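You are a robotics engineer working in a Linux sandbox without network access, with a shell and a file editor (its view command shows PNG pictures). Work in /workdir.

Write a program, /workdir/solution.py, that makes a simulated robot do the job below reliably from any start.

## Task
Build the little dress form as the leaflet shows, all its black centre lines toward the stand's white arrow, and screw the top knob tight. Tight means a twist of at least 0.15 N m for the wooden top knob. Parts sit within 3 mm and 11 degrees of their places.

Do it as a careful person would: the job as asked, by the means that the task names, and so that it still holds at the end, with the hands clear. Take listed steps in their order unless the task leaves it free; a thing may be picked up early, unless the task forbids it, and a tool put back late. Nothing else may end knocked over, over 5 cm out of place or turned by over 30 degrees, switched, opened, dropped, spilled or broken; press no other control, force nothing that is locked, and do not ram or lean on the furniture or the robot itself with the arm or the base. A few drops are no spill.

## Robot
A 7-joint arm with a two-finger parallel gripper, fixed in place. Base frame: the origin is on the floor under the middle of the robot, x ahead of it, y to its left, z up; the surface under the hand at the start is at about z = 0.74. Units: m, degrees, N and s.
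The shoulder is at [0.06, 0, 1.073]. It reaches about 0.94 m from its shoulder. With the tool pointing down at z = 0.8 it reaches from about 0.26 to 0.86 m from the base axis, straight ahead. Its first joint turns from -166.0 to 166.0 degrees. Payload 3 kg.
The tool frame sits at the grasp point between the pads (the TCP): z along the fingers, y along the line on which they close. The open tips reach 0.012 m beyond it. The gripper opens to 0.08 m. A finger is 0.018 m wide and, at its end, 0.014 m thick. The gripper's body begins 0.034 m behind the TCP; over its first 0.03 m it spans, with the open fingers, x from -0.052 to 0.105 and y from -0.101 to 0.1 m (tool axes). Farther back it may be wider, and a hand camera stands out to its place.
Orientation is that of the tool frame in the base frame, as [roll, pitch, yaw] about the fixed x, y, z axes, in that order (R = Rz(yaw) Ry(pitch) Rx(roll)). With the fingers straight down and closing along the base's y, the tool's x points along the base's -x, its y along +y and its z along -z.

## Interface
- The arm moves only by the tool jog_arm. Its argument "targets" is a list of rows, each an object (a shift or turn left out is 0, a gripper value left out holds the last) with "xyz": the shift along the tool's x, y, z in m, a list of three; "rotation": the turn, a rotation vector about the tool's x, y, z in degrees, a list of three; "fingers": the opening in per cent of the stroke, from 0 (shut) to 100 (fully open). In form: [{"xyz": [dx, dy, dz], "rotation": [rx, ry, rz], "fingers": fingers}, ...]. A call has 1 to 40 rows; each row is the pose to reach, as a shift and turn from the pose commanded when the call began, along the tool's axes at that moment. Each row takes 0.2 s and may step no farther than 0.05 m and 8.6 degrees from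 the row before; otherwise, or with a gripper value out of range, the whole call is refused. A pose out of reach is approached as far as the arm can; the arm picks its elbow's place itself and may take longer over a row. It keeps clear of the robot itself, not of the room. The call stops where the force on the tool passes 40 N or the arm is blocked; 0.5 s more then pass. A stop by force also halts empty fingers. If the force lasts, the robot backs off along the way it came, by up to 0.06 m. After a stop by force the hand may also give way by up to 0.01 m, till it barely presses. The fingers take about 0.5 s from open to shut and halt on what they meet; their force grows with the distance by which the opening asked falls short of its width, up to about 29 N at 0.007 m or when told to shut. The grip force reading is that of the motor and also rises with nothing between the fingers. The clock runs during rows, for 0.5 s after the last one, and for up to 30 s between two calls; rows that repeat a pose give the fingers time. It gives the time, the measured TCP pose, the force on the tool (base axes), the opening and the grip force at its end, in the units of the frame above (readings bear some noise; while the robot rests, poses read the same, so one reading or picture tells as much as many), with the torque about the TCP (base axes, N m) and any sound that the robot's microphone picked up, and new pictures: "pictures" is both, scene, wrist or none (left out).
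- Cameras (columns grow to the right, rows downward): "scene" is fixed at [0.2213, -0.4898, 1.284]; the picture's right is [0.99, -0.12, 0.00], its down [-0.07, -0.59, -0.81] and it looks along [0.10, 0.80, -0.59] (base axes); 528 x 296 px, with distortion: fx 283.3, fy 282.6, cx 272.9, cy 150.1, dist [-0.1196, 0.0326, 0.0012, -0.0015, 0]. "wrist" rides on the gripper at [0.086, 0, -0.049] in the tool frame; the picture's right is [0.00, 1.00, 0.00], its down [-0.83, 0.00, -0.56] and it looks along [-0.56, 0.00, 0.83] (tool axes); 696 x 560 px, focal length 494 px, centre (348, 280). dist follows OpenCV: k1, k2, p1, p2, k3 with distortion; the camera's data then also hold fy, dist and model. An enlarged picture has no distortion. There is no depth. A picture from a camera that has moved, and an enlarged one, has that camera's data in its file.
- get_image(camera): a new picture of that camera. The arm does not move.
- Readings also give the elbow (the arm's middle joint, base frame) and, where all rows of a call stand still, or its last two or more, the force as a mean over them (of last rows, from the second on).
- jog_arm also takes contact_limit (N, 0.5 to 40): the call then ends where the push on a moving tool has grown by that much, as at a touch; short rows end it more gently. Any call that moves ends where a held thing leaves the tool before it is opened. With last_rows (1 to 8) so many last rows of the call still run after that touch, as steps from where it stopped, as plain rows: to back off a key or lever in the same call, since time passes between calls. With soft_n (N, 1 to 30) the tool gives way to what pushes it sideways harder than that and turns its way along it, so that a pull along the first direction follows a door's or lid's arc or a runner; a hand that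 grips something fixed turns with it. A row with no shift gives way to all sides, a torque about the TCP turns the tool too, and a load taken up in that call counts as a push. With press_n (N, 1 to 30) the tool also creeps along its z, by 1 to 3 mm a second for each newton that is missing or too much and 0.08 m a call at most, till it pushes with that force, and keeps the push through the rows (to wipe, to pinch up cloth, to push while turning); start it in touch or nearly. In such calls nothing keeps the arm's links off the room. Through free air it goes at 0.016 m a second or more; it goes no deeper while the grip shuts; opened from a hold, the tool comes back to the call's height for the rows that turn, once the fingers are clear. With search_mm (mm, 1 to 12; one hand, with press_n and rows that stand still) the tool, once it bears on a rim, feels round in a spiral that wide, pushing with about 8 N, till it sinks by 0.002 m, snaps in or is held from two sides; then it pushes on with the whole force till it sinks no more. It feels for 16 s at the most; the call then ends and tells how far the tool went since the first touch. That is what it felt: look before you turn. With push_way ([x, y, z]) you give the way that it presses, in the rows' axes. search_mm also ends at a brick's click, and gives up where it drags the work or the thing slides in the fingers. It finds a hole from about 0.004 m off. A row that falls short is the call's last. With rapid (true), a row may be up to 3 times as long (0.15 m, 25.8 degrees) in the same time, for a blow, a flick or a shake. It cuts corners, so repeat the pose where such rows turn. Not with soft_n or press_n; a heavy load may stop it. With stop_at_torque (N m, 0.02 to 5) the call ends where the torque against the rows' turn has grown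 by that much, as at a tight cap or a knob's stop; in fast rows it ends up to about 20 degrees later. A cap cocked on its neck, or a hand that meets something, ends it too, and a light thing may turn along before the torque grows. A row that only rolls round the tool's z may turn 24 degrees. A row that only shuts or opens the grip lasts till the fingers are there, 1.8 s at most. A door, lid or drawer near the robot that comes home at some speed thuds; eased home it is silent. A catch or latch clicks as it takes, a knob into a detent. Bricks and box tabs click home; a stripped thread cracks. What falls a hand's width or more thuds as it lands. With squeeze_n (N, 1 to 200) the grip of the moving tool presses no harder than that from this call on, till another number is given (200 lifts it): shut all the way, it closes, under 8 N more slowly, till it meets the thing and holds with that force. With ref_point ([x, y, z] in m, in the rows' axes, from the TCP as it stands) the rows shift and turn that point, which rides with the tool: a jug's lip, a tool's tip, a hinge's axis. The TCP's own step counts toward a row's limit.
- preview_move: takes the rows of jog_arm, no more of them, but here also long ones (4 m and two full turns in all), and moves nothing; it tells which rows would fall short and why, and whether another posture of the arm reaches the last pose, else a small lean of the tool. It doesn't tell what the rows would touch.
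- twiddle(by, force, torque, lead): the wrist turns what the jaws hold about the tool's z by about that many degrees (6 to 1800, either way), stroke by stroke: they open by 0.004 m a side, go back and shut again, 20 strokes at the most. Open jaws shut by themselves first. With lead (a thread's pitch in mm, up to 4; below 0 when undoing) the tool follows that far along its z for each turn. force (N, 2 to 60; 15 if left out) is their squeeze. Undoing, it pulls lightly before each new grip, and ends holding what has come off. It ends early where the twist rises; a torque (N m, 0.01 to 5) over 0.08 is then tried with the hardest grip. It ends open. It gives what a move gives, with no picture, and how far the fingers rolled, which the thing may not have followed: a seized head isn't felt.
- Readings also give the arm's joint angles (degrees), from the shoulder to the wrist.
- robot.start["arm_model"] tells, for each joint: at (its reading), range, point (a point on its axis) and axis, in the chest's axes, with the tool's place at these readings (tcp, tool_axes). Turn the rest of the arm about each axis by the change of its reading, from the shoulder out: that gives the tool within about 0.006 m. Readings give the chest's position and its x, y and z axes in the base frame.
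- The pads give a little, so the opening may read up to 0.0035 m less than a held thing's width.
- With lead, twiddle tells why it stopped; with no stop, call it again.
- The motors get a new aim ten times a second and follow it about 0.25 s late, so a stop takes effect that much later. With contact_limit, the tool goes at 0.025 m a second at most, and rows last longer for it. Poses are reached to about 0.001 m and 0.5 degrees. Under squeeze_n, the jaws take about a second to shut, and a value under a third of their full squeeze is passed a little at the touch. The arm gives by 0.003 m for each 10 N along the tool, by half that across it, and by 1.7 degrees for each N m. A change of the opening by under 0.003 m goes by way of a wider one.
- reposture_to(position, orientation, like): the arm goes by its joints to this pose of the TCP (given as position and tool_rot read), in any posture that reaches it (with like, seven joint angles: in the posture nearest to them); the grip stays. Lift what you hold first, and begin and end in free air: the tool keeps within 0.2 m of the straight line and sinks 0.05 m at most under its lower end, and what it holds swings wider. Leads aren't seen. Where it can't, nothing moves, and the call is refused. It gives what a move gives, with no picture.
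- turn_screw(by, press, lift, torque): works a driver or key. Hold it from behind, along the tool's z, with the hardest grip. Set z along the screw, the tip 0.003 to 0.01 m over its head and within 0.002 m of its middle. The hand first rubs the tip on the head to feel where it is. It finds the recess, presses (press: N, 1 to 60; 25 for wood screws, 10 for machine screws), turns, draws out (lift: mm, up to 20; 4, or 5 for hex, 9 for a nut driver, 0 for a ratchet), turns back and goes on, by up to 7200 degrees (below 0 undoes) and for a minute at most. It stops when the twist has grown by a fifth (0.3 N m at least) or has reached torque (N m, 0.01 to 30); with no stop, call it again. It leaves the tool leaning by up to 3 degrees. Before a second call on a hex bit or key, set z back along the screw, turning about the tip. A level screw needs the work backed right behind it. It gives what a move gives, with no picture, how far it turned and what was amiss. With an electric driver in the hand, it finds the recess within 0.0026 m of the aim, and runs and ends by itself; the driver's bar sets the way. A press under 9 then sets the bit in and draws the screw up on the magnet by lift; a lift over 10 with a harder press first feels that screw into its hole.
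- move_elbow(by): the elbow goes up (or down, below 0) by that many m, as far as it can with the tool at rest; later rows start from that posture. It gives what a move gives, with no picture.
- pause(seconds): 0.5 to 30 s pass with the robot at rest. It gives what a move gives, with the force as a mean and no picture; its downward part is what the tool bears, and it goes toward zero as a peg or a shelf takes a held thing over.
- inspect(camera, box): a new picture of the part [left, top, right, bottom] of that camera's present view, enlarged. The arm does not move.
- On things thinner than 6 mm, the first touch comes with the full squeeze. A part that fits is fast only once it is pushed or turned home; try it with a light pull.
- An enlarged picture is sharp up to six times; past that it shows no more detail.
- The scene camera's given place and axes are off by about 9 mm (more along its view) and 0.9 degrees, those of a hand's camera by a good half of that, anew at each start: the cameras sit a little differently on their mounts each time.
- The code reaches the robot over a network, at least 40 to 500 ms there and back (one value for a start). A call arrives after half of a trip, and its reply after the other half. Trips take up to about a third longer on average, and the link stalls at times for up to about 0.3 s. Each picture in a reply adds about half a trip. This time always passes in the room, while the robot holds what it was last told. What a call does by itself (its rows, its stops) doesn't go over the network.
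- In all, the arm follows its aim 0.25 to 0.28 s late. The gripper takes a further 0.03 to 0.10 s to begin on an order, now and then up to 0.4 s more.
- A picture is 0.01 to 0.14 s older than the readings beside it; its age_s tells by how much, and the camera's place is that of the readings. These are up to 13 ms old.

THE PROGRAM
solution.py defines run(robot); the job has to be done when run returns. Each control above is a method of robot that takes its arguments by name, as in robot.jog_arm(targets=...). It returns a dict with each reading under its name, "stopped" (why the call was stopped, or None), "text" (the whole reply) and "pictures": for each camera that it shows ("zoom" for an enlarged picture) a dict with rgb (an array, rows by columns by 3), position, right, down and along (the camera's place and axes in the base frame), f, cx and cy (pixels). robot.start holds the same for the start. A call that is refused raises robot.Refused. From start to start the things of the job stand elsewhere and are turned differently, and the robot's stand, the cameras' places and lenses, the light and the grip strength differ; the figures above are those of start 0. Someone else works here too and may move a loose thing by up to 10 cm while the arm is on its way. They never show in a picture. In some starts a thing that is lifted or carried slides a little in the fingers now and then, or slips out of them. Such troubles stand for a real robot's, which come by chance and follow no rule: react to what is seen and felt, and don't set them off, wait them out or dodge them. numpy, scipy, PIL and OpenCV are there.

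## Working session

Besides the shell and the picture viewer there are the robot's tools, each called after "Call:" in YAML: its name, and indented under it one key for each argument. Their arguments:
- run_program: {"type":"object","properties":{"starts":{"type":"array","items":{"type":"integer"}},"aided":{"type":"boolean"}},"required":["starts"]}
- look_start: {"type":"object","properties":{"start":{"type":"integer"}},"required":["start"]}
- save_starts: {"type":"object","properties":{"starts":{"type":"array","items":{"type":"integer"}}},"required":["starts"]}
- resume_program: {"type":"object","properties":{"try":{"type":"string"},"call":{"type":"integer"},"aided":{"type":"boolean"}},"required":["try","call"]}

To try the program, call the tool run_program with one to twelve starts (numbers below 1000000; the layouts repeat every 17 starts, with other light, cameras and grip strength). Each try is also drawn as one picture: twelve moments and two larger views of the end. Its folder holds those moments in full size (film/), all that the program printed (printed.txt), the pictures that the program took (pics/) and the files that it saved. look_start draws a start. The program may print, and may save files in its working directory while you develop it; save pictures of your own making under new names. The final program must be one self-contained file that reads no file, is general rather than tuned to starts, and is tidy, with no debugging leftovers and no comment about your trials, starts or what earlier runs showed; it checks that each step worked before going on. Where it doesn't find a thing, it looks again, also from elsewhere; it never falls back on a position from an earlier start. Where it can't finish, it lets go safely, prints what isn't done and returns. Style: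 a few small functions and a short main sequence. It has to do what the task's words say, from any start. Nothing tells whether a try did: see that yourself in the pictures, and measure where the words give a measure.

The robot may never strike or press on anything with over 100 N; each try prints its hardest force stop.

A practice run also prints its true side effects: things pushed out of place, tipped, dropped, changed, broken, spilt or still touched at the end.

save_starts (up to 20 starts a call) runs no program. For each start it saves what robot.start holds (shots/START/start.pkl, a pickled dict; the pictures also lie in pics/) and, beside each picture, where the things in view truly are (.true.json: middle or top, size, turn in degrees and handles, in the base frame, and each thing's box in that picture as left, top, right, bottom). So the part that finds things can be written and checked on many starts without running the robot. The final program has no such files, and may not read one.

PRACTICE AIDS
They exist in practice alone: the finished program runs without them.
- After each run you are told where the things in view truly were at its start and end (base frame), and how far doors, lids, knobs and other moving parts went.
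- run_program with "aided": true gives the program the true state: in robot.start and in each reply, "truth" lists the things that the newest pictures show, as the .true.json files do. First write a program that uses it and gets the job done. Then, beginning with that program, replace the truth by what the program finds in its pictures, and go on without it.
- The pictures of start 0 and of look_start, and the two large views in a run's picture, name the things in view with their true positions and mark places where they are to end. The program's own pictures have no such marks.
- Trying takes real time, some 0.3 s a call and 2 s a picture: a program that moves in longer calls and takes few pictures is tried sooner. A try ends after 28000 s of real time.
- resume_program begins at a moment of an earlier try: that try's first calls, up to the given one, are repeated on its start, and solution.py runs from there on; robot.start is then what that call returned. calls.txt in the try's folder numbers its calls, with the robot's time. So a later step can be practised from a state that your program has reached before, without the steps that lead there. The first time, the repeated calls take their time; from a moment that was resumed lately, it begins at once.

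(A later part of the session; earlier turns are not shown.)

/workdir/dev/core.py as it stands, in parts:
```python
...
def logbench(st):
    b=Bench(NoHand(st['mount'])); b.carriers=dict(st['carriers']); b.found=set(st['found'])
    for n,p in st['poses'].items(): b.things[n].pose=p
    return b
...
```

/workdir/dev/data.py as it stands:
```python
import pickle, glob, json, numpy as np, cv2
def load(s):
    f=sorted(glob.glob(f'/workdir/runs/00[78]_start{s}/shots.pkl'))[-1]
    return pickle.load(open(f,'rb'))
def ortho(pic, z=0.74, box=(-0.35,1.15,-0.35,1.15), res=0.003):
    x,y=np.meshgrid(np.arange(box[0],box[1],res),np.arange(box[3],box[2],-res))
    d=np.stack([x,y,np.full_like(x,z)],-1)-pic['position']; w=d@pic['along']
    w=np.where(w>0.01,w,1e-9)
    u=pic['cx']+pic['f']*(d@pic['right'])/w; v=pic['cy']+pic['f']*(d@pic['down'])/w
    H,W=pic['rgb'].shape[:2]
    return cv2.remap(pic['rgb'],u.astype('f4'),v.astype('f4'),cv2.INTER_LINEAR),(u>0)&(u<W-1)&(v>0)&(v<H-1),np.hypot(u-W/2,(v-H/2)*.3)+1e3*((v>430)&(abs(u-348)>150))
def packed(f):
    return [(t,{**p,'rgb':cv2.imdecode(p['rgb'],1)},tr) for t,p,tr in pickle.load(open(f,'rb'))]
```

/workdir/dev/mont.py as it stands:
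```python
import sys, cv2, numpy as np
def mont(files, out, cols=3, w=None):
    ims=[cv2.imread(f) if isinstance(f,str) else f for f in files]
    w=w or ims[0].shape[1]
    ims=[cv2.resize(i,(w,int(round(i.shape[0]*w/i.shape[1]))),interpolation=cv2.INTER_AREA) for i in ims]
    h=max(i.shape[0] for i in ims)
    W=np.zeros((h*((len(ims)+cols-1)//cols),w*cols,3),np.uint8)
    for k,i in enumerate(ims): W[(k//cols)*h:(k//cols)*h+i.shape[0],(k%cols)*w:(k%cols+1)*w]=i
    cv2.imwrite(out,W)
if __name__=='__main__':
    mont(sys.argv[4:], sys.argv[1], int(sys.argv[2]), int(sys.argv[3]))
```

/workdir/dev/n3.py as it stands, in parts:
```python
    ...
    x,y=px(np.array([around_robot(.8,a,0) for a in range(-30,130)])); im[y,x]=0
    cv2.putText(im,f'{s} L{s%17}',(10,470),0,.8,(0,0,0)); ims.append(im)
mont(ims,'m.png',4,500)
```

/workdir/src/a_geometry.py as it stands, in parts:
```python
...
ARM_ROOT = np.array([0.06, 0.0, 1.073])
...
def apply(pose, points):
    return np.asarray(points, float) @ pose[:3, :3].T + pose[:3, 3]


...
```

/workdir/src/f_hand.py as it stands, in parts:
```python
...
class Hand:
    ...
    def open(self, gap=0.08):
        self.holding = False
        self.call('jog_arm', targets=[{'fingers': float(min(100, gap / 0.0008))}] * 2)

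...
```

```bash
cd /workdir && cat src/i_job.py src/z_run.py dev/trace.py dev/x_peg.py dev/show.sh
```

```text
# ---------------------------------------------------------------- handling the things

PEG_LENGTH = 0.02
PEG_TRIES = [np.zeros(3)] + [radius * MM * toward(angle + 30 * radius) for radius, step in ((1.2, 60), (2.3, 30))
                             for angle in range(0, 360, step)]


def come_down(hand, way):
    hand.travel(way[-1])
    hand.move(*way[-2:0:-1])


def reach_for(bench, name, hold, way, gap):
    """Brings the fingers onto or around a thing, looking twice on the way whether it is still there."""
    hand = bench.hand
    hand.open(max(gap, 0.06))
    for stop in (lambda: hand.travel(way[-1]), lambda: hand.move(*way[-2:0:-1])):
        stop()
        views = [hand.look()]
        if name in ARMS:
            bench.confirm('arm rest', views)
        if not bench.confirm(name, views):
            raise Setback(f'the {name} is no longer where it was')
    goal = bench.things[name].pose @ hold
    goal = raised(goal, max(0, TABLE_Z + 14 * MM - goal[2, 3]))
    hand.open(gap)
    hand.settle(raised(goal, LIFT))
    if hand.lower(goal[2, 3] + 2 * MM, 4) > 3 * MM:
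        raise Setback(f'the fingers met something on their way to the {name}')
    hand.move(goal)


def pick(bench, name, grip, way):
    """Takes hold of a thing, which the fingers centre; gives its pose in the tool's axes."""
    reach_for(bench, name, grip, way, opening(name))
    bench.hand.grip(PARTS[name].width * MM)
    bench.loosen(name)
    held = inverse(bench.hand.pose) @ bench.things[name].pose
    return frame([0, -apply(held, grip[:3, 3])[1], 0]) @ held


def let_go(hand, name):
    """Opens the fingers and lifts them clear."""
    hand.open(opening(name))
    hand.move(raised(hand.pose, LIFT))


def drag(bench, name, press, way, place):
    """Draws a thing over the cloth under the closed fingers."""
    hand = bench.hand
    reach_for(bench, name, press, way, 0)
    path = np.linspace(hand.pose, at_height(place @ press, hand.pose[2, 3]), int(distance(hand.pose, place @ press) / 0.008) + 2)
    hand.follow([hand.pose] * 4 + [frame(pose[:3, 3] - hand.pose[:3, 3]) @ hand.pose for pose in path], press_n=5, push_way=hand.down)
    hand.move(raised(hand.pose, LIFT))


def lift_over(bench, name, grip, way, lift, place):
    """Lifts a thing a little and sets it down at another place."""
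    hand = bench.hand
    pick(bench, name, grip, way)
    start = hand.pose
    hand.move(raised(start, lift), raised(place @ grip, lift))
    hand.lower(start[2, 3] - 2 * MM, 4)
    let_go(hand, name)


def shift(bench, name, suits):
    """Moves a thing to the nearest place that suits."""
    hold, way, lift, place = plan_shift(bench, name, suits)
    if lift:
        lift_over(bench, name, hold, way, lift, place)
    else:
        drag(bench, name, hold, way, place)
    bench.put(name, place)
    bench.found.add(name)
    bench.survey()


def make_room(bench, name):
    """Brings the stand, and then the part or its rest, to where the hand can work."""
    if polar(bench.things['stand'].pose)[0] > FARTHEST_STAND:
        shift(bench, 'stand', lambda: polar(bench.things['stand'].pose)[0] < FARTHEST_STAND - 0.025)
    if not any(fittings(bench, name)):
        for compromises in (COMPROMISES[:1], COMPROMISES[1:2], COMPROMISES[2:]):
            try:
                return shift(bench, bench.carriers.get(name, name), lambda: any(fittings(bench, name, compromises)))
            except Setback:
                if compromises == COMPROMISES[2:]:
                    raise


def aim(bench, name, held, seat):
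    """Sees whether the part has slid in the fingers and where the form stands; gives the tool's pose for the seat."""
    hand, part, stand = bench.hand, bench.things[name], bench.things['stand'].pose
    view = hand.look()
    part.pose = hand.pose @ held
    bench.confirm(name, [view], (0, 0, 10, 0, 2 * (name in ARMS), 2 * (name in ARMS)), hand_pose(hand.pose[:3, 3], heading_of(hand.pose)))
    bench.found.add(name)
    stand_is_there = bench.confirm('stand', [view])
    bench.loosen(name)
    if not stand_is_there:
        raise Setback('the stand is no longer where it was')
    if distance(stand, bench.things['stand'].pose) < 1.5 * MM:
        bench.put('stand', stand)
    return bench.seats(name)[seat] @ inverse(part.pose) @ hand.pose


def thread(bench, name, fitting, held):
    """Lowers a part over the stud, by feel, as far as the hand can follow it."""
    hand = bench.hand
    hand.travel(fitting.way_in[-1])
    hand.move(at_height(fitting.way_in[0], STUD_Z + 0.018 + fitting.grip[2, 3]))
    goal = aim(bench, name, held, fitting.seat)
    hand.settle(raised(goal, STUD_Z + 5 * MM - TABLE_Z - PARTS[name].seat * MM))
    lowest = max(LOWEST_OVER_POST, goal[2, 3] + 3.5 * MM * (name in RINGS))
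    if hand.lower(lowest) > 2 * MM:
        hand.follow([hand.pose] * 3, press_n=4, search_mm=4, push_way=hand.down)
    if hand.pose[2, 3] > lowest + (8 if name == 'knob' else 4) * MM:
        raise Setback('it does not go onto the post')


def screw_tight(hand):
    hand.holding = False
    for _ in range(6):
        stopped = hand.call('twiddle', by=1800, lead=1.0, torque=0.25)
        if stopped and 'torque asked for' in stopped:
            return
        if hand.gap < 4 * MM:
            break
    raise Setback('it does not come tight')


def peg_in(hand, goal):
    """Lowers a peg gently into its hole, trying close by where it meets the rim."""
    for offset in PEG_TRIES:
        hand.settle(raised(frame(offset) @ goal, PEG_LENGTH + 4 * MM))
        if hand.lower(goal[2, 3] + MM) < PEG_LENGTH / 3:
            return
        hand.move(at_height(hand.pose, goal[2, 3] + PEG_LENGTH + 4 * MM))
    raise Setback('its peg does not find the hole')


def hang(bench, name, fitting, held):
    come_down(bench.hand, fitting.way_in)
    peg_in(bench.hand, aim(bench, name, held, fitting.seat))


def check_seat(bench, name, seat):
    """Looks whether the part sits in its place, from another side too if it does not seem to."""
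    stand, views = bench.things['stand'], []
    for headings in ([heading_of(bench.hand.pose)], None):
        views += bench.look_from(close_views(stand, headings))
        if bench.confirm_on(name, 'stand', bench.seats(name)[seat] @ sag(name), views):
            return
    raise Setback('it does not sit in its place')


def sag(name):
    return HANGING if name in ARMS else np.eye(4)


def put_back(bench, name, way):
    """Returns the part in the fingers to where it was taken from."""
    hand = bench.hand
    hand.move(raised(hand.pose, LIFT))
    hand.rise(way[-1][2, 3])
    come_down(hand, way)
    if name in ARMS:
        peg_in(hand, way[0])
    else:
        hand.lower(way[0][2, 3])
    let_go(hand, name)


def install(bench, name, attempt):
    """Takes a part to its place on the form; each further attempt uses another grip, if there is one."""
    make_room(bench, name)
    options = list(itertools.islice(fittings(bench, name), attempt + 1))
    if not options:
        raise Setback('there is no room to take hold of it')
    fitting = options[-1]
    held = pick(bench, name, fitting.grip, fitting.way_out)
    fitting.way_out[0] = bench.hand.pose
    try:
        bench.hand.move(raised(bench.hand.pose, LIFT), *fitting.way_out[2:])
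        (hang if name in ARMS else thread)(bench, name, fitting, held)
    except Setback:
        if bench.hand.holding:
            put_back(bench, name, fitting.way_out)
        raise
    if name == 'knob':
        screw_tight(bench.hand)
    let_go(bench.hand, name)
    check_seat(bench, name, fitting.seat)


def withdraw(hand):
    """Lets go and lifts the hand clear of everything."""
    try:
        hand.open(min(0.08, hand.gap + 0.016) if hand.holding else hand.gap + MM)
        hand.rise()
        hand.open()
    except Setback as setback:
        print(f'The hand could not be lifted: {setback}')


def complete(bench, name):
    """Fits a part, looking over the table anew after each setback; tells whether it is done."""
    for attempt in range(4):
        try:
            if attempt or bench.table is None:
                bench.survey()
            if not (bench.is_found(name) and bench.is_found('stand')):
                print(f'{name}: it, or the stand, is not to be seen')
                return False
            if not bench.is_fitted(name):
                install(bench, name, attempt)
            return True
        except Setback as setback:
            print(f'{name}: {setback}')
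            withdraw(bench.hand)
    return False


def run(robot):
    bench = Bench(Hand(robot))
    done = list(itertools.takewhile(lambda name: complete(bench, name), STEPS))
    withdraw(bench.hand)
    print('The dress form is built.' if len(done) == len(STEPS) else f'Not done: {", ".join(STEPS[len(done):])}.')


# ================= dev tracing (not part of the final program)
import pickle as _pickle, time as _time, traceback as _traceback
_LOG = {'views': [], 'events': [], 'calls': []}
_NAMES = {'hip section': 'hip', 'waist section': 'waist', 'rib section': 'rib', 'chest section': 'chest', 'shoulder section': 'shoulder', 'neck section': 'neck', 'wooden top knob': 'knob', 'form stand': 'stand', 'brass seat ring': 'brass ring', 'steel neck ring': 'steel ring', 'ring rest': 'ring rest', 'arm rest': 'arm rest', 'padded arm': 'arm'}
_TRUTH = []
def _p(pose): return f"({pose[0,3]*1e3:.1f},{pose[1,3]*1e3:.1f},{pose[2,3]*1e3:.1f}) yaw {bearing(pose[:,0]):.1f} tilt {tilt(pose):.1f}"
def _err(name, pose):
    c = [t for t in _TRUTH if _NAMES.get(t['name']) == ('arm' if name in ARMS else name)]
    if not c: return ''
    mid = apply(pose, [16.6 * MM if name in ARMS else 0, 0, -.065 if name in ARMS else 0])
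    t = min(c, key=lambda t: np.hypot(*(mid[:2] - t['centre'][:2])))
    z = t['foot_top_z'][1] - .007 if name in ARMS else t['foot_top_z'][0]
    return f" | err {np.round((mid[:2] - t['centre'][:2]) * 1e3, 1)} dz {(pose[2,3]-z)*1e3:.1f} dyaw {wrap(bearing(pose[:,0]) - t['yaw'] + (0 if 'rest' in name or name in ARMS else 90)):.1f} ttilt {t['tilt']}"
_call0, _look0, _confirm0, _survey0, _run0, _cal0, _rec0 = Hand.call, Hand.look, Bench.confirm, Bench.survey, run, Bench.calibrate, Bench.recognise
_N, _M0 = [0], []
def _call(self, control, **a):
    _N[0] += 1
    try: return _call0(self, control, **a)
    finally:
        r = self.reading; _LOG['calls'].append((control, a, {k: v for k, v in r.items() if k not in ('pictures', 'truth')}))
        if 'pictures' in a or (control == 'jog_arm' and len(a) == 1 and not r['stopped'] and a['targets'][0].get('fingers') != 0): pass
        else: print(f"    #{_N[0]} t={r['t']:.0f} {control} { {k: v for k, v in a.items() if k not in ('targets', 'push_way')} } p={np.round(np.array(r['position'])*1e3,1).tolist()} F={r['contact_force']} M={r['moment']} gap={r['finger_gap']} j7={r['joint angles'][6]} stop={(r['stopped'] or '').split('; the commanded')[0].replace('the force on the tool changed by as much as was asked', 'contact')}")
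def _look(self):
    v = _look0(self); pic = self.reading['pictures']['wrist']; v.number = len(_LOG['views']); _M0.append(self.mount)
    if self.reading.get('truth') is not None: _TRUTH[:] = self.reading['truth']
    _LOG['views'].append(dict(pic={**pic, 'rgb': cv2.imencode('.jpg', pic['rgb'], [cv2.IMWRITE_JPEG_QUALITY, 97, cv2.IMWRITE_JPEG_SAMPLING_FACTOR, cv2.IMWRITE_JPEG_SAMPLING_FACTOR_444])[1]}, pose=self.pose, gap=self.gap, mount=self.mount, call=_N[0], truth=self.reading.get('truth'), seen=np.packbits(v.seen)))
    _LOG['views'][-1]['tooled'] = True
    return v
def _state(self): return dict(poses={n: t.pose for n, t in self.things.items()}, carriers=dict(self.carriers), found=set(self.found), mount=self.hand.mount, homes=dict(self.homes))
_RESUME, _init0 = [], Bench.__init__
def _init(self, hand):
    _init0(self, hand)
    for st in _RESUME:
        self.carriers, self.found, self.homes, hand.mount, hand.calibrated = dict(st['carriers']), set(st['found']), dict(st['homes']), st['mount'], True
        for n, p in st['poses'].items(): self.things[n].pose = p
Bench.__init__ = _init
_adjust0, _LAST = adjust, [None]
def adjust(things, *a, **k):
    _LAST[0] = things; return _adjust0(things, *a, **k)
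def _confirm(self, name, views, *a, **k):
    before = _state(self); ok = _confirm0(self, name, views, *a, **k); t = _LAST[0][0]
    d = inverse(before['poses'][name]) @ t.pose
    _LOG['events'].append(dict(kind='confirm', name=name, views=[v.number for v in views], args=(a, k), before=before, pose=t.pose, ok=ok))
    print(f"  e{len(_LOG['events'])-1} #{_N[0]} confirm {name} v{[v.number for v in views][-3:]} {'ok' if ok else 'NO'} {t.agreement:.2f} {_p(t.pose)} step {np.round(d[:3,3]*1e3,1)} {np.round(turn_of(d),1)}{_err(name, t.pose)}")
    return ok
def _cal(self, things, views, stages):
    _cal0(self, things, views, stages); m = inverse(_M0[0]) @ self.hand.mount
    print('  mount', np.round(m[:3, 3] * 1e3, 2), np.round(turn_of(m), 2), len(views), 'views', [round(float(t.agreement), 2) for t in things])
def _rec(self, views):
    m = _rec0(self, views); print('  missing', m); return m
def _survey(self):
    n = len(_LOG['views']); t0 = _time.process_time()
    try: _survey0(self)
    finally: _LOG['events'].append(dict(kind='survey', views=list(range(n, len(_LOG['views']))), before=_state(self)))
    print(f'  e{len(_LOG["events"])-1} survey {_time.process_time()-t0:.0f}s table', _p(self.table.pose), self.table.size.round(3))
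_str0 = Hand.straighten
def _str(self):
    r = self.reading
    try: _str0(self)
    finally:
        if self.reading is not r: _N[0] += 1; _LOG['calls'].append(('reposture_to', {}, {k: v for k, v in self.reading.items() if k not in ('pictures', 'truth')}))
        elif abs(r['joint angles'][2]) > 18: _N[0] += 1; _LOG['calls'].append(('refused', {}, _LOG['calls'][-1][2])); print('    reposture refused', r['joint angles'])
Hand.straighten = _str
Hand.call, Hand.look, Bench.confirm, Bench.survey, Bench.calibrate, Bench.recognise = _call, _look, _confirm, _survey, _cal, _rec
def run(robot):
    _LOG['start'] = {k: v for k, v in robot.start.items() if k != 'pictures'}
    try: _run0(robot)
    except Exception: _traceback.print_exc(); print('CRASH', _traceback.format_exc()[-600:])
    print(' ' * 2500)
    _pickle.dump(_LOG, open('log.pkl', 'wb'))

def _arm():
    t = min([t for t in _TRUTH if t['name'] == 'padded arm'], key=lambda t: -t['centre'][2]); return t['centre'], t['yaw'], t['tilt']
def _run0(robot):
    bench = Bench(Hand(robot)); hand = bench.hand
    bench.survey(); name = 'first arm'
    PARTS[name].fingertips = -28
    f = next(fittings(bench, name)); print('grip', _p(f.grip), heading_of(f.grip))
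    held = pick(bench, name, f.grip, f.way_out)
    hand.move(raised(hand.pose, LIFT), *f.way_out[2:]); come_down(hand, f.way_in)
    goal = aim(bench, name, held, f.seat); S = bench.seats(name)[f.seat]
    def tell(w):
        d = (hand.pose[:3, 3] - goal[:3, 3]) @ S[:3, :3] / MM
        hand.look(); print('OFF', w, off, 'ended at', d.round(1), turn_of(inverse(S) @ hand.pose @ inverse(goal) @ S).round(1), _arm())
    for off, how in [((2, 0), 'turn'), ((0, 2), 'soft'), ((-2, 0), 'turn'), ((0, -2), 'soft'), ((2, 2), 'turn')]:
        hand.settle(raised(frame(S[:3, :2] @ np.array(off) * MM) @ goal, PEG_LENGTH + 3 * MM))
        hand.follow([hand.pose] * 3, press_n=4, search_mm=4, push_way=hand.down); tell('search')
        if how == 'turn':
            C = raised(S, -4 * MM)
            hand.follow([C @ frame(turn=[0, -a, 0]) @ inverse(C) @ hand.pose for a in np.linspace(0, 6, 20)], press_n=4, push_way=hand.down)
        else:
            hand.follow([hand.pose] * 20, press_n=5, soft_n=1, push_way=hand.down)
        tell(how)
        hand.move(at_height(hand.pose, goal[2, 3] + PEG_LENGTH + 5 * MM))
    hand.settle(raised(goal, PEG_LENGTH + 3 * MM)); hand.follow([hand.pose] * 3, press_n=4, search_mm=4, push_way=hand.down)
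    let_go(hand, name); tell('loose')
    hand.open(0); P_ = S @ hand_pose(MM * np.array([2, 0, 17]), 180, 15)
    hand.move(raised(P_, 0.05)); hand.settle(raised(P_, 0.022)); hand.follow([hand.pose] * 20, press_n=4, push_way=hand.down); print('PRESS', (hand.pose[2, 3] - P_[2, 3]) / MM)
    hand.move(raised(P_, 0.05)); tell('pressed')
#!/bin/bash
# show.sh run pattern : compact log
grep -v "^  e.*v\[[0-9]*, .* ok \|^ *$\|missing True" /workdir/runs/$1/printed.txt | sed -e 's/ confirm//; s/ tilt 0.0//; s/ ttilt 0$//; s/jog_arm //; s/ M=\[[^]]*\]//; s/ stop=$//; s/stopped in row//; s/  */ /g' | cut -c1-${W:-190}
```

```bash
cd /workdir && cat dev/core.py dev/sub.py dev/n4.py dev/fit.py; ls runs | tail -40; df -h /workdir | tail -1; du -sh runs
```

```text
import os; os.environ['OMP_NUM_THREADS']=os.environ['OPENBLAS_NUM_THREADS']='1'
import sys, glob, time; sys.path.insert(0,'/workdir/dev')
_m=sys.modules['__main__']
for _f in sorted(glob.glob('/workdir/src/*.py')): exec(compile(open(_f).read(),_f,'exec'),_m.__dict__)
cv2.setNumThreads(1)
from data import load, pickle, packed
from mont import mont
from multiprocessing import Pool
def mkview(pic, mount=np.eye(4), blind=True):
    g=np.eye(4); g[:3,:3]=Rotation.from_matrix(np.column_stack([pic['right'],pic['down'],pic['along']])).as_matrix(); g[:3,3]=pic['position']
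    v=View(tones(pic['rgb']),np.ones(pic['rgb'].shape[:2],np.uint8),g@mount,pic['f'],np.array([pic['cx'],pic['cy']])-.5); v.rgb=pic['rgb']; v.given=g
    if blind and pic['f']<500: v.seen[420:,:190]=0; v.seen[420:,500:]=0
    return v
def rect(v,T,half,res):
    x,y=np.meshgrid(np.arange(-half[0],half[0],res)+res/2,-(np.arange(-half[1],half[1],res)+res/2))
    return cv2.remap(v.rgb,v.pixels(apply(T,np.stack([x,y,0*x],-1))).astype('f4'),None,cv2.INTER_CUBIC)
def grid(im,n):
    im=np.clip(im*(230/np.percentile(im,98)),0,255).astype('u1')[:,:,::-1].copy(); H,W=im.shape[:2]
    for k in range(W//2%n,W,n): im[::4,k]=(255,255,255) if k!=W//2 else (0,0,255)
    for k in range(H//2%n,H,n): im[k,::4]=(255,255,255) if k!=H//2 else (0,0,255)
    return im
def overlay(v,things,size=None,crop=True,up=2,around=()):
    im=np.clip(v.rgb*(230/np.percentile(v.rgb,98)),0,255).astype('u1')[:,:,::-1]; im=cv2.resize(im,None,fx=up,fy=up,interpolation=cv2.INTER_CUBIC); P=[]
    im[cv2.resize(v.seen,None,fx=up,fy=up)==0]//=2
    for t in things:
        w=View(None,np.ones((560*up,696*up),'u1'),v.camera,v.focal*up,(v.centre+.5)*up-.5)
        d,h=draw([t]+[o for o in [*things,*around] if o is not t],w,1); s,n=outline(cv2.GaussianBlur(d,(0,0),.7),np.isfinite(h))
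        if len(s): im[s[::2,1],s[::2,0]]=(255,0,255); P.append(s)
    if crop and P:
        P=np.vstack(P); c=(P.min(0)+P.max(0))//2; r=int(np.ptp(P,axis=0).max()*.55)+10
        im=cv2.getRectSubPix(im,(2*r,2*r),(float(c[0]),float(c[1])))
    return cv2.resize(im,(size,size),interpolation=cv2.INTER_AREA if im.shape[0]>size else cv2.INTER_CUBIC) if size else im
NAMES={'hip section':'hip','waist section':'waist','rib section':'rib','chest section':'chest','shoulder section':'shoulder','neck section':'neck','wooden top knob':'knob','form stand':'stand','brass seat ring':'brass ring','steel neck ring':'steel ring','ring rest':'ring rest','arm rest':'arm rest'}
def true_pose(t):
    return upright(t['centre'],t['foot_top_z'][0],t['yaw']-(0 if 'rest' in t['name'] else 90))
def chart(T):
    im=np.dstack([T.covered*200,T.bare*120+T.inside*50,T.covered*200]).astype('u1')
    for p,r in T.blobs(): cv2.circle(im,(int((p[0]+.6)/CELL),int((p[1]+.7)/CELL)),int(r/CELL),(0,255,255))
    return im[::-1][:400,40:].copy()
def getlog(d):
    if isinstance(d,int): d=sorted(glob.glob(f'/workdir/runs/01[23]_start{d}'))[-1]
    elif not d.startswith('/'): d='/workdir/runs/'+d
    return pickle.load(open(d+'/log.pkl','rb'))
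def logview(L,i,mount=None):
    r=L['views'][i]; v=mkview({**r['pic'],'rgb':cv2.imdecode(r['pic']['rgb'],1)},r['mount'] if mount is None else mount,False)
    if r.get('tooled'): v.camera=r['pose']@(r['mount'] if mount is None else mount)
    v.seen=np.unpackbits(r['seen']).reshape(560,696); v.number=i; v.tool=r['pose']; return v
def logtruth(L,idx):
    T={}
    for i in idx:
        for t in L['views'][i]['truth'] or []:
            if t['name']=='padded arm': T.setdefault('arms',{})[t['yaw']]=t
            else: T[NAMES.get(t['name'],t['name'])]=t
    return T
class NoHand:
    def __init__(s,m): s.mount=m; s.gap=.08; s.calibrated=True
def logbench(st):
    b=Bench(NoHand(st['mount'])); b.carriers=dict(st['carriers']); b.found=set(st['found'])
    for n,p in st['poses'].items(): b.things[n].pose=p
    return b
def surveyed(s):
    L=getlog(s); e=L['events'][0]; b=logbench(e['before']); V=[logview(L,i,b.hand.mount) for i in e['views']]
    return b,V,logtruth(L,e['views'])
def evpic(L,k,size=420,raw=False):
    e=L['events'][k]; b=logbench(e['before']); t=b.whole(e['name']); t.pose=e['pose']; out=[]
    for i in e['views'][-3:]:
        v=logview(L,i); out.append(overlay(v,[t],size,around=b.others(*b.group(e['name']))))
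        if raw: out.append(cv2.resize(overlay(v,[],None,False,1),(size,size)))
    return out
def P(r): return frame(r['position'],Rotation.from_euler('xyz',r['tool_rot'],degrees=True).as_rotvec(degrees=True))
def plot(series,lo,hi,step,W=1400,H=300):
    im=np.full((H,W,3),255,'u1'); cols=[(255,0,0),(0,150,0),(0,0,255),(0,160,230),(200,0,200),(0,0,0),(200,200,0)]
    for y in np.arange(lo,hi+1e-9,step): k=int((hi-y)/(hi-lo)*(H-1)); im[k]=200; cv2.putText(im,f'{y:g}',(0,k),0,.4,(0,0,0))
    for i,(n,s) in enumerate(series.items()):
        cv2.polylines(im,[np.c_[np.linspace(30,W,len(s)),(hi-np.array(s))/(hi-lo)*(H-1)].astype('i4')],False,cols[i]); cv2.putText(im,n,(60+i*120,14),0,.5,cols[i])
    return im
def postures(d):
    L=getlog(d); R=[r for c,_,r in L['calls']]; J=np.array([r['joint angles'] for r in R]); az=np.array([polar(P(r))[1] for r in R]); rr=np.array([polar(P(r))[0] for r in R])
    off=np.array([(np.array(r['elbow'])-ARM_ROOT)@toward(z+90) for r,z in zip(R,az)])*1e3; pj=np.array([Posture(P(r)).last_joint for r in R])
    return plot({'j1-az':J[:,0]-az,'j2':J[:,1],'j3':J[:,2],'elbow mm':off,'j7-model':wrap(J[:,6]-pj),'az':az},-150,150,50)
def fk(am,q):
    T=np.eye(4)
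    for a,p,ax,v in zip(am['at'],am['point'],am['axis'],q): T=T@frame(p)@frame(turn=np.array(ax)*(v-a))@frame(-np.array(p))
    E=np.eye(4); E[:3,:3]=np.array(am['tool_axes']).T; E[:3,3]=am['tcp']; return frame([0,0,1.073])@T@E
def sub(f,a,b):
    f='/workdir/src/'+f if '/' not in f else f
    s=open(f).read(); assert s.count(a)==1,(f,a,s.count(a)); open(f,'w').write(s.replace(a,b))
def cut(f,a,b,new):
    f='/workdir/src/'+f if '/' not in f else f
    s=open(f).read(); i=s.index(a); j=s.index(b,i) if b else len(s); open(f,'w').write(s[:i]+new+s[j:])
exec(open('dev/core.py').read())
R=pickle.load(open('dev/benches.pkl','rb'))
def bench_of(s):
    st,tb,fx=R[s]; b=logbench(st); b.table=tb; b.fixtures=fx; b.homes={n:t.pose for n,t in b.things.items()}; return b
def lean(g): return f'{-np.degrees(np.arcsin(g[2,0])):.0f}'
def shift(b,name,suits):
    hold,way,lift,place=plan_shift(b,name,suits); p=b.things[name].pose
    b.o.append(f'[shift {name} {distance(p,place)*1e3:.0f}mm turn {turn_of(inverse(p)@place)[2]:.0f} lean {lean(hold)} lift {lift}]'); b.put(name,place)
def one(s):
    b=bench_of(s); b.o=o=[]; t0=time.time()
    for n in STEPS:
        try: make_room(b,n)
        except Setback as e: o.append(f'!!{e}')
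        p=next(fittings(b,n),None)
        if p and (tilt(p.grip)>1 or n in ARMS): o.append(f'{n[:6]}:{lean(p.grip)}'+(f'h{heading_of(p.grip):.0f}' if n in ARMS else ''))
        b.things[n].pose=b.seats(n)[p.seat if p else 0]; b.carriers[n]='stand'; b.found.discard(n)
    print(s,f'L{s%17} {time.time()-t0:.0f}s',' '.join(o),flush=True)
if __name__=='__main__':
  with Pool(2) as p: p.map(one,range(34,51),1)
def fitdims(build, P, data, grain=0.3*MM, rounds=3, steps=(1,.5,.25), repose=None):
    """data: list of [pose, views, around]; maximise mean agreement by coordinate search"""
    def score(P):
        sh=build(**P); a=[]
        for pose,V,around in data:
            for v in V:
                e=match_edges(Thing(sh,pose),around,v,grain,2)
                if e: a.append(e.agreement)
        return np.concatenate(a).mean()
    for st in steps:
        if repose:
            for d in data: t=Thing(build(**P),d[0]); repose(t,d); d[0]=t.pose
        best=score(P)
        for k in P:
            for sg in (1,-1):
                moved=False
                for _ in range(5):
                    Q={**P,k:P[k]+sg*st}; s=score(Q)
                    if s>best+1e-4: P,best,moved=Q,s,True
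                    else: break
                if moved: break
        print(round(best,3),P,flush=True)
    return P
009_start62
010_start0
011_start0
012_start34
012_start35
012_start36
012_start37
012_start38
012_start39
012_start40
012_start41
012_start42
013_start43
013_start44
013_start45
013_start46
013_start47
013_start48
013_start49
013_start50
014_start43
016_start51
016_start55
018_start51
018_start55
019_start55
020_start51
020_start55
021_start55
022_start55
023_start54
023_start57
023_start58
023_start60
023_start63
023_start64
023_start65
023_start66
024_start58
025_start58
/dev/vda        252G  2.6G   79G   4% /
1.2G	runs
```

View /workdir/start0/pics/000_scene.png

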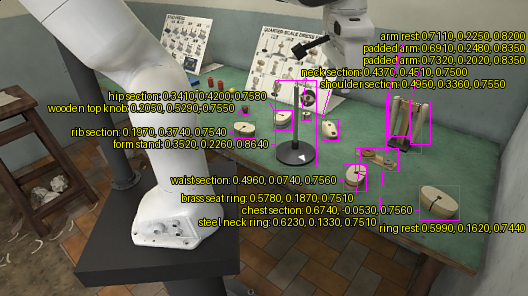

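```bash
cd /workdir && W=260 dev/show.sh 025_start58 | tail -50; W=220 dev/show.sh 023_start66 | tail -42
```

```text
 mount [ 0.26 0.69 -0.37] [ 0.06 -0.05 0.01] 9 views [0.83, 0.61, 0.72]
 e3 survey 3s table (734.0,-234.0,740.0) yaw 45.0 [0.585 1.635]
grip (26.0,0.0,-14.9) yaw -0.0 tilt 8.0 -180.0
 e4 #30 arm rest v[9] ok 0.76 (763.1,234.5,740.0) yaw 165.0 step [ 0.5 -0. 0. ] [0. 0. 0.] | err [ 0.1 -0.5] dz 0.0 dyaw 180.0
 e5 #30 first arm v[9] ok 0.75 (746.5,239.0,900.0) yaw 164.8 tilt 2.2 step [ 0.2 -0. 0. ] [-0. 0. -0.1] | err [-0. -0.3] dz -0.0 dyaw -0.2 ttilt 3
 e6 #32 arm rest v[10] ok 0.65 (763.6,234.5,740.0) yaw 165.1 step [-0.4 -0.1 0. ] [0. 0. 0.1] | err [ 0.6 -0.5] dz 0.0 dyaw -179.9
 e7 #32 first arm v[10] ok 0.65 (747.0,238.9,900.0) yaw 164.9 tilt 2.2 step [-0.1 0. 0. ] [-0.2 -0. -0.1] | err [ 0.5 -0.2] dz -0.0 dyaw -0.1 ttilt 3
 #36 t=901 {'contact_limit': 4} p=[722.6, 245.3, 886.4] F=[0.7, -0.5, 0.6] gap=0.0401 j7=44.9
 #38 t=903 {} p=[722.1, 246.1, 884.0] F=[-0.2, -0.3, -0.5] gap=0.0231 j7=44.6
 e8 #43 first arm v[11] ok 0.67 (511.5,124.2,992.0) yaw 23.3 tilt 0.9 step [-0.3 -0.2 -1. ] [-0. -1. 0.4] | err [0.7 0.2] dz -1.0 dyaw 1.3 ttilt 1
 e9 #43 stand v[11] ok 0.54 (472.0,107.5,740.0) yaw 112.7 step [ 0.1 -0.1 0. ] [0. 0. 0.3] | err [-0. 0.5] dz 0.0 dyaw -1.3
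 #45 t=928 {'press_n': 4, 'search_mm': 4} p=[536.0, 133.2, 933.1] F=[-0.1, 0.0, 0.6] gap=0.0231 j7=-184.1 stop= 3: it sank and bears again, or is held from two sides
OFF search (2, 0) ended at [-0.4 -0.7 -1.5] [-0.1 -0. 0.3] ([0.526, 0.129, 0.884], 22.0, 2)
 #47 t=935 {'press_n': 4} p=[536.7, 133.5, 934.8] F=[-3.1, -1.8, 4.0] gap=0.0231 j7=-185.1
OFF turn (2, 0) ended at [ 0.4 -0.7 0.2] [-0.1 -5.6 0.2] ([0.529, 0.131, 0.885], 22.0, 2)
 #51 t=946 {'press_n': 4, 'search_mm': 4} p=[536.3, 133.3, 937.2] F=[-0.5, -0.8, -1.2] gap=0.0231 j7=-184.3 stop= 3: it sank and bears again, or is held from two sides
OFF search (0, 2) ended at [-0.1 -0.7 2.6] [ 0. -0.5 0.2] ([0.525, 0.129, 0.889], 22.0, 4)
 #53 t=953 {'press_n': 5, 'soft_n': 1} p=[536.3, 133.3, 933.9] F=[-2.6, 0.0, 3.7] gap=0.0231 j7=-184.0
OFF soft (0, 2) ended at [-0.1 -0.7 -0.7] [-0.3 -0.3 0.2] ([0.525, 0.129, 0.885], 22.0, 3)
 #57 t=964 {'press_n': 4, 'search_mm': 4} p=[535.9, 133.2, 934.8] F=[-0.3, 0.8, 0.1] gap=0.0231 j7=-184.5 stop= 3: it sank and bears again, or is held from two sides
OFF search (-2, 0) ended at [-0.5 -0.6 0.2] [ 0.2 -0. 0.4] ([0.525, 0.129, 0.886], 22.0, 3)
 #59 t=971 {'press_n': 4} p=[536.7, 133.6, 934.3] F=[-2.6, -0.3, 2.8] gap=0.0231 j7=-185.4
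OFF turn (-2, 0) ended at [ 0.4 -0.6 -0.3] [ 0.1 -5.5 0.4] ([0.529, 0.131, 0.885], 22.0, 1)
 #63 t=986 {'press_n': 4, 'search_mm': 4} p=[536.7, 132.2, 936.7] F=[-0.1, -0.3, -0.1] gap=0.0231 j7=-183.3 stop= 3: it sank and bears again, or is held from two sides
OFF search (0, -2) ended at [-0.1 -1.9 2.1] [-0.1 -0.3 -1. ] ([0.525, 0.128, 0.888], 20.0, 4)
 #65 t=993 {'press_n': 5, 'soft_n': 1} p=[536.9, 132.0, 934.7] F=[0.3, 1.5, 3.2] gap=0.0231 j7=-183.0
OFF soft (0, -2) ended at [-0. -2.1 0.1] [-0.3 0. -0.9] ([0.525, 0.127, 0.886], 20.0, 4)
 #70 t=1005 {'press_n': 4, 'search_mm': 4} p=[536.3, 133.3, 934.3] F=[0.6, 0.2, 0.2] gap=0.0231 j7=-184.5 stop= 3: it sank and bears again, or is held from two sides
OFF search (2, 2) ended at [-0.1 -0.7 -0.3] [ 0.1 -0.2 0.5] ([0.525, 0.129, 0.886], 22.0, 3)
 #72 t=1012 {'press_n': 4} p=[536.9, 133.2, 934.2] F=[-1.7, -1.0, 3.7] gap=0.0231 j7=-185.7
OFF turn (2, 2) ended at [ 0.4 -1. -0.4] [ 0.3 -5.8 0.3] ([0.529, 0.13, 0.885], 22.0, 1)
 #76 t=1028 {'press_n': 4, 'search_mm': 4} p=[536.3, 133.4, 936.5] F=[0.3, 0.3, 0.7] gap=0.0231 j7=-184.1 stop= 3: it sank and bears again, or is held from two sides
OFF loose (2, 2) ended at [-0.6 0.3 46.9] [-0.5 -0.5 0.7] ([0.526, 0.129, 0.884], 22.0, 2)
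 #80 t=1034 {} p=[535.6, 134.1, 981.6] F=[0.3, -0.2, 0.6] gap=0.0002 j7=-185.1
 #88 t=1048 {'press_n': 4} p=[513.9, 125.3, 965.6] F=[-0.5, -0.8, 5.1] gap=0.0002 j7=-185.2
PRESS -0.400000000000178
OFF pressed (2, 2) ended at [-24.8 0.2 80.1] [-0.1 6. 0.3] ([0.526, 0.129, 0.884], 22.0, 2)
 #265 t=568 {} p=[565.4, 270.4, 758.0] F=[-1.3, -0.1, -0.4] gap=0.0291 j7=65.8
 e57 #270 steel ring v[50] NO 0.35 (435.3,540.4,1005.9) yaw 163.2 tilt 0.6 step [0. 0. 0.8] [-0. 0. -0.] | err [ 0.3 -0.6] dz 0.9 dyaw -89.8 ttilt 1
 e58 #270 stand v[50] ok 0.64 (435.5,539.6,740.0) yaw 133.0 step [-0.1 0.5 0. ] [ 0. 0. -0.1] | err [-0.5 -0.4] dz 0.0 dyaw 0.0
 #275 t=586 {'contact_limit': 3} p=[436.9, 539.6, 987.3] F=[-1.3, -0.3, 0.3] gap=0.0291 j7=-104.0
 e59 #280 stand v[51] ok 0.63 (435.4,539.7,740.0) yaw 133.0 step [0. 0.5 0. ] [ 0. 0. -0.1] | err [-0.6 -0.3] dz 0.0 dyaw 0.0
 e60 #280 steel ring v[51] ok 0.68 (435.4,540.0,971.6) yaw 163.0 step [ 0.1 -0.3 -2.4] [0. 0. 0.] | err [-0.6 0. ] dz -2.4 dyaw -90.0
 e61 #283 knob v[52] ok 0.74 (248.5,399.4,740.0) yaw -148.5 step [0.5 0.9 0. ] [0. 0. 0.] | err [-0.5 -0.6] dz 0.0 dyaw 65.5
 e62 #285 knob v[53] ok 0.71 (249.0,399.3,740.0) yaw -148.5 step [-0.5 0.3 0. ] [ 0. 0. -0.] | err [ 0. -0.7] dz 0.0 dyaw 65.5
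 #293 t=614 {'contact_limit': 4} p=[250.0, 400.0, 762.3] F=[0.0, -0.8, 0.3] gap=0.0431 j7=-132.7
 #295 t=616 {} p=[248.6, 398.9, 760.9] F=[0.7, -0.3, 0.4] gap=0.0259 j7=-132.7
 e63 #299 knob v[54] ok 0.72 (436.5,539.2,1007.1) yaw 162.3 tilt 0.2 step [-0. 0. 0.7] [ 0. 0. -0.] | err [-0.5 0.2] dz 0.1 dyaw 66.3
 e64 #299 stand v[54] ok 0.62 (435.7,539.8,740.0) yaw 133.0 step [-0.1 -0.3 0. ] [0. 0. 0.] | err [-0.3 -0.2] dz 0.0 dyaw 0.0
 #306 t=631 {'contact_limit': 3} p=[435.2, 540.2, 1006.2] F=[1.2, 0.6, 0.9] gap=0.0259 j7=-103.6 stop= 1: contact
 #307 t=638 {'press_n': 4, 'search_mm': 4} p=[435.1, 539.8, 1006.3] F=[1.3, 4.0, -0.5] gap=0.0259 j7=-103.8 stop= 3: it sank and bears again, or is held from two sides
 #308 t=700 twiddle {'by': 1800, 'lead': 1.0, 'torque': 0.25} p=[436.2, 539.3, 1003.0] F=[-0.4, 0.3, 0.2] gap=0.041 j7=103.6
 #309 t=769 twiddle {'by': 1800, 'lead': 1.0, 'torque': 0.25} p=[435.8, 539.9, 999.1] F=[0.3, -0.5, 0.4] gap=0.0412 j7=105.0
 #310 t=808 twiddle {'by': 1800, 'lead': 1.0, 'torque': 0.25} p=[436.2, 539.7, 998.8] F=[0.1, -0.4, -0.3] gap=0.041 j7=-22.2 stop=the twist at the wrist rose to the torque asked for
 e65 #316 stand v[55] ok 0.60 (436.5,539.8,740.0) yaw 130.6 step [-0.6 -0.8 0. ] [ 0. 0. -2.4] | err [ 0.5 -0.2] dz 0.0 dyaw -2.4
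 e66 #316 knob v[55] ok 0.63 (436.4,539.9,975.8) yaw 160.6 step [ 0.1 -0.1 -4.2] [ 0. 0. -0.] | err [ 0.4 -0.1] dz -3.2 dyaw 174.6
 e69 #331 arm rest v[59] ok 0.76 (741.8,309.8,740.0) yaw 112.2 step [-0.4 0.2 0. ] [ 0. 0. -0.4] | err [-0.2 -0.2] dz 0.0 dyaw -179.8
 e70 #331 first arm v[59] ok 0.78 (735.3,325.7,900.0) yaw 112.5 tilt 2.2 step [0.2 0. 0. ] [0. 0. 0.3] | err [-0.1 -0.3] dz -0.0 dyaw 0.5 ttilt 3
 e71 #333 arm rest v[60] ok 0.59 (742.0,310.0,740.0) yaw 112.4 step [ 0.1 -0.2 0. ] [0. 0. 0.2] | err [-0. 0.] dz 0.0 dyaw -179.6
 e72 #333 first arm v[60] ok 0.66 (735.3,326.0,900.0) yaw 112.3 tilt 2.3 step [0.1 0.1 0. ] [ 0.1 0.1 -0.4] | err [-0.1 -0.1] dz -0.0 dyaw 0.3 ttilt 3
 #336 t=863 {'contact_limit': 4} p=[725.3, 350.2, 899.0] F=[-0.4, -0.5, 0.0] gap=0.0401 j7=101.3
 #338 t=865 {} p=[725.3, 350.0, 897.2] F=[0.7, 0.5, -0.1] gap=0.0229 j7=101.2
 e73 #346 first arm v[61] ok 0.62 (471.3,567.3,991.9) yaw 42.9 tilt 0.9 step [ 0. -1. -2.] [0. 0.9 2.3] | err [-0.7 -1.4] dz -2.1 dyaw 1.9 ttilt 1
 e74 #346 stand v[61] ok 0.62 (435.7,539.0,740.0) yaw 131.0 step [-0.2 1. 0. ] [0. 0. 0.4] | err [-0.3 -1. ] dz 0.0 dyaw -2.0
 #351 t=891 {'contact_limit': 3} p=[488.9, 584.0, 950.2] F=[-0.2, -0.3, 0.9] gap=0.0229 j7=-164.8
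 e75 #356 stand v[62] ok 0.62 (436.0,539.5,740.0) yaw 131.1 step [-0. 0.5 0. ] [0. 0. 0.6] | err [-0. -0.5] dz 0.0 dyaw -1.9
 e76 #356 first arm v[62] ok 0.64 (468.0,567.5,935.9) yaw 39.7 tilt 2.2 step [ 0. -0. -13.1] [-0. -0. -1.4] | err [-1.1 -0.6] dz -13.1 dyaw -0.3 ttilt 2
 e79 #371 arm rest v[66] ok 0.83 (741.5,311.1,740.0) yaw 112.2 step [1.2 0. 0. ] [ 0. 0. -0.1] | err [-0.5 1.1] dz 0.0 dyaw -179.8
 e80 #371 second arm v[66] ok 0.79 (747.9,295.4,900.0) yaw -67.9 tilt 2.2 step [ 0. 0. -0.] [-0. 0. -0.1] | err [-0.8 0.3] dz -0.0 dyaw 0.1 ttilt 3
 e81 #373 arm rest v[67] ok 0.62 (741.9,310.4,740.0) yaw 112.3 step [-0.8 -0.2 0. ] [0. 0. 0.1] | err [-0.1 0.4] dz 0.0 dyaw -179.7
 e82 #373 second arm v[67] ok 0.68 (748.4,294.7,900.0) yaw -67.7 tilt 2.3 step [-0. 0. 0.] [-0.1 0.1 -0. ] | err [-0.4 -0.3] dz -0.0 dyaw 0.3 ttilt 3
 #378 t=947 {'contact_limit': 4} p=[756.6, 270.9, 899.4] F=[-0.4, 0.4, 0.5] gap=0.0401 j7=-106.1
 #380 t=949 {} p=[759.6, 270.6, 898.8] F=[-0.9, -0.5, 0.1] gap=0.0231 j7=-106.6
 e83 #384 second arm v[68] ok 0.53 (401.9,514.3,992.5) yaw -136.4 tilt 0.3 step [ 0.1 -1.6 -0.3] [ 0. -0.1 3.5] | err [-0.4 1.1] dz -0.5 dyaw 1.6
 e84 #384 stand v[68] ok 0.60 (436.3,540.1,740.0) yaw 131.6 step [ 0.1 -0.3 0. ] [0. 0. 0.9] | err [0.3 0.1] dz 0.0 dyaw -1.4
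 #387 t=964 {'contact_limit': 3} p=[383.1, 494.9, 950.2] F=[-0.9, -1.2, -0.4] gap=0.0231 j7=30.2
 e85 #392 stand v[69] ok 0.55 (436.5,540.0,740.0) yaw 130.9 step [-0.2 -0.4 0. ] [0. 0. 0.2] | err [0.5 0. ] dz 0.0 dyaw -2.1
 e86 #392 second arm v[69] ok 0.69 (404.3,512.2,937.3) yaw -139.9 tilt 2.2 step [ -0. -0. -11.7] [-0. 0. -0.7] | err [0.5 1.2] dz -11.7 dyaw -0.9 ttilt 2
The dress form is built.
```

```bash
cd /workdir && time python3 dev/n4.py
```

```text
34 L0 9s should:-8 first :8h-180 second:8h28
36 L2 10s [shift stand 60mm turn 0 lean 8 lift 0.012] first :8h-180 second:8h28
37 L3 7s [shift shoulder 20mm turn 0 lean 0 lift 0] should:-8 first :8h-180 second:8h-180
38 L4 5s first :8h-180 second:8h-180
35 L1 86s brass :-8 !!there is no room to take hold of the chest and move it first :8h-180 !!there is no room to take hold of the arm rest and move it
40 L6 10s first :8h28 second:8h-180
41 L7 8s brass :-8 waist:-8 steel :-15 first :8h-180 second:8h-28
39 L5 76s !!there is no room to take hold of the waist and move it [shift shoulder 20mm turn 0 lean 0 lift 0] [shift knob 20mm turn -0 lean -8 lift 0.012] first :8h-180 [shift arm rest 20mm turn 0 lean -15 lift 0.012] second:15h28
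43 L9 8s chest:22 [shift shoulder 60mm turn 0 lean 0 lift 0] first :8h-180 second:8h-28
42 L8 14s [shift stand 260mm turn 0 lean 15 lift 0.028] brass :-8 !!there is no room to take hold of the ring rest and move it first :8h-180 second:8h28
44 L10 8s !!there is no room to take hold of the knob and move it !!there is no room to take hold of the arm rest and move it second:15h-195
45 L11 6s waist:-8 first :8h-180 second:8h-180
46 L12 4s first :-22h0 second:8h-180
47 L13 8s first :15h-195 second:-22h-15
48 L14 5s [shift waist 20mm turn 0 lean 0 lift 0] waist:-8 first :15h-165 second:15h-195
49 L15 5s [shift shoulder 40mm turn -0 lean 0 lift 0] first :8h-180 second:8h-180
50 L16 5s rib:-8 first :8h-180 second:-22h0
real	2m18.966s
user	4m24.759s
sys	0m3.876s
```

```bash
cd /workdir && cat > dev/n6.py <<'EOF'
exec(open('dev/core.py').read())
R=pickle.load(open('dev/benches.pkl','rb'))
def bench_of(s):
    st,tb,fx=R[s]; b=logbench(st); b.table=tb; b.fixtures=fx; b.homes={n:t.pose for n,t in b.things.items()}; return b
def top(b,title='',S=700,lo=(-.25,-.3),span=1.25):
    im=np.full((S,S,3),255,'u1'); px=lambda p:np.c_[(np.atleast_2d(p)[:,0]-lo[0])/span*S,S-(np.atleast_2d(p)[:,1]-lo[1])/span*S].astype(int)
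    for p,q in zip(px(b.fixtures),b.fixtures):
        if 0<=p.min() and p.max()<S: im[p[1],p[0]]=(120,120,120)
    for r in (.3,.5,.7,.8): cv2.circle(im,tuple(px(ARM_ROOT)[0].tolist()),int(r/span*S),(200,220,200))
    cv2.polylines(im,[px(apply(b.table.pose,[[0,0,0],[b.table.size[0],0,0],[*b.table.size,0],[0,b.table.size[1],0]]))],True,(0,150,0))
    for n,t in b.things.items():
        cv2.polylines(im,[cv2.convexHull(px(t.cloud))],True,(200,0,0)); cv2.putText(im,n[:5],tuple(px(t.place)[0].tolist()),0,.35,(0,0,200))
    cv2.putText(im,title,(5,20),0,.7,(0,0,0)); return im
if __name__=='__main__':
    mont([top(bench_of(s),f'{s} L{s%17}') for s in map(int,sys.argv[1:])],'m.png',2)
EOF
python3 dev/n6.py 35 39 42 44
```

```text
(no output)
```

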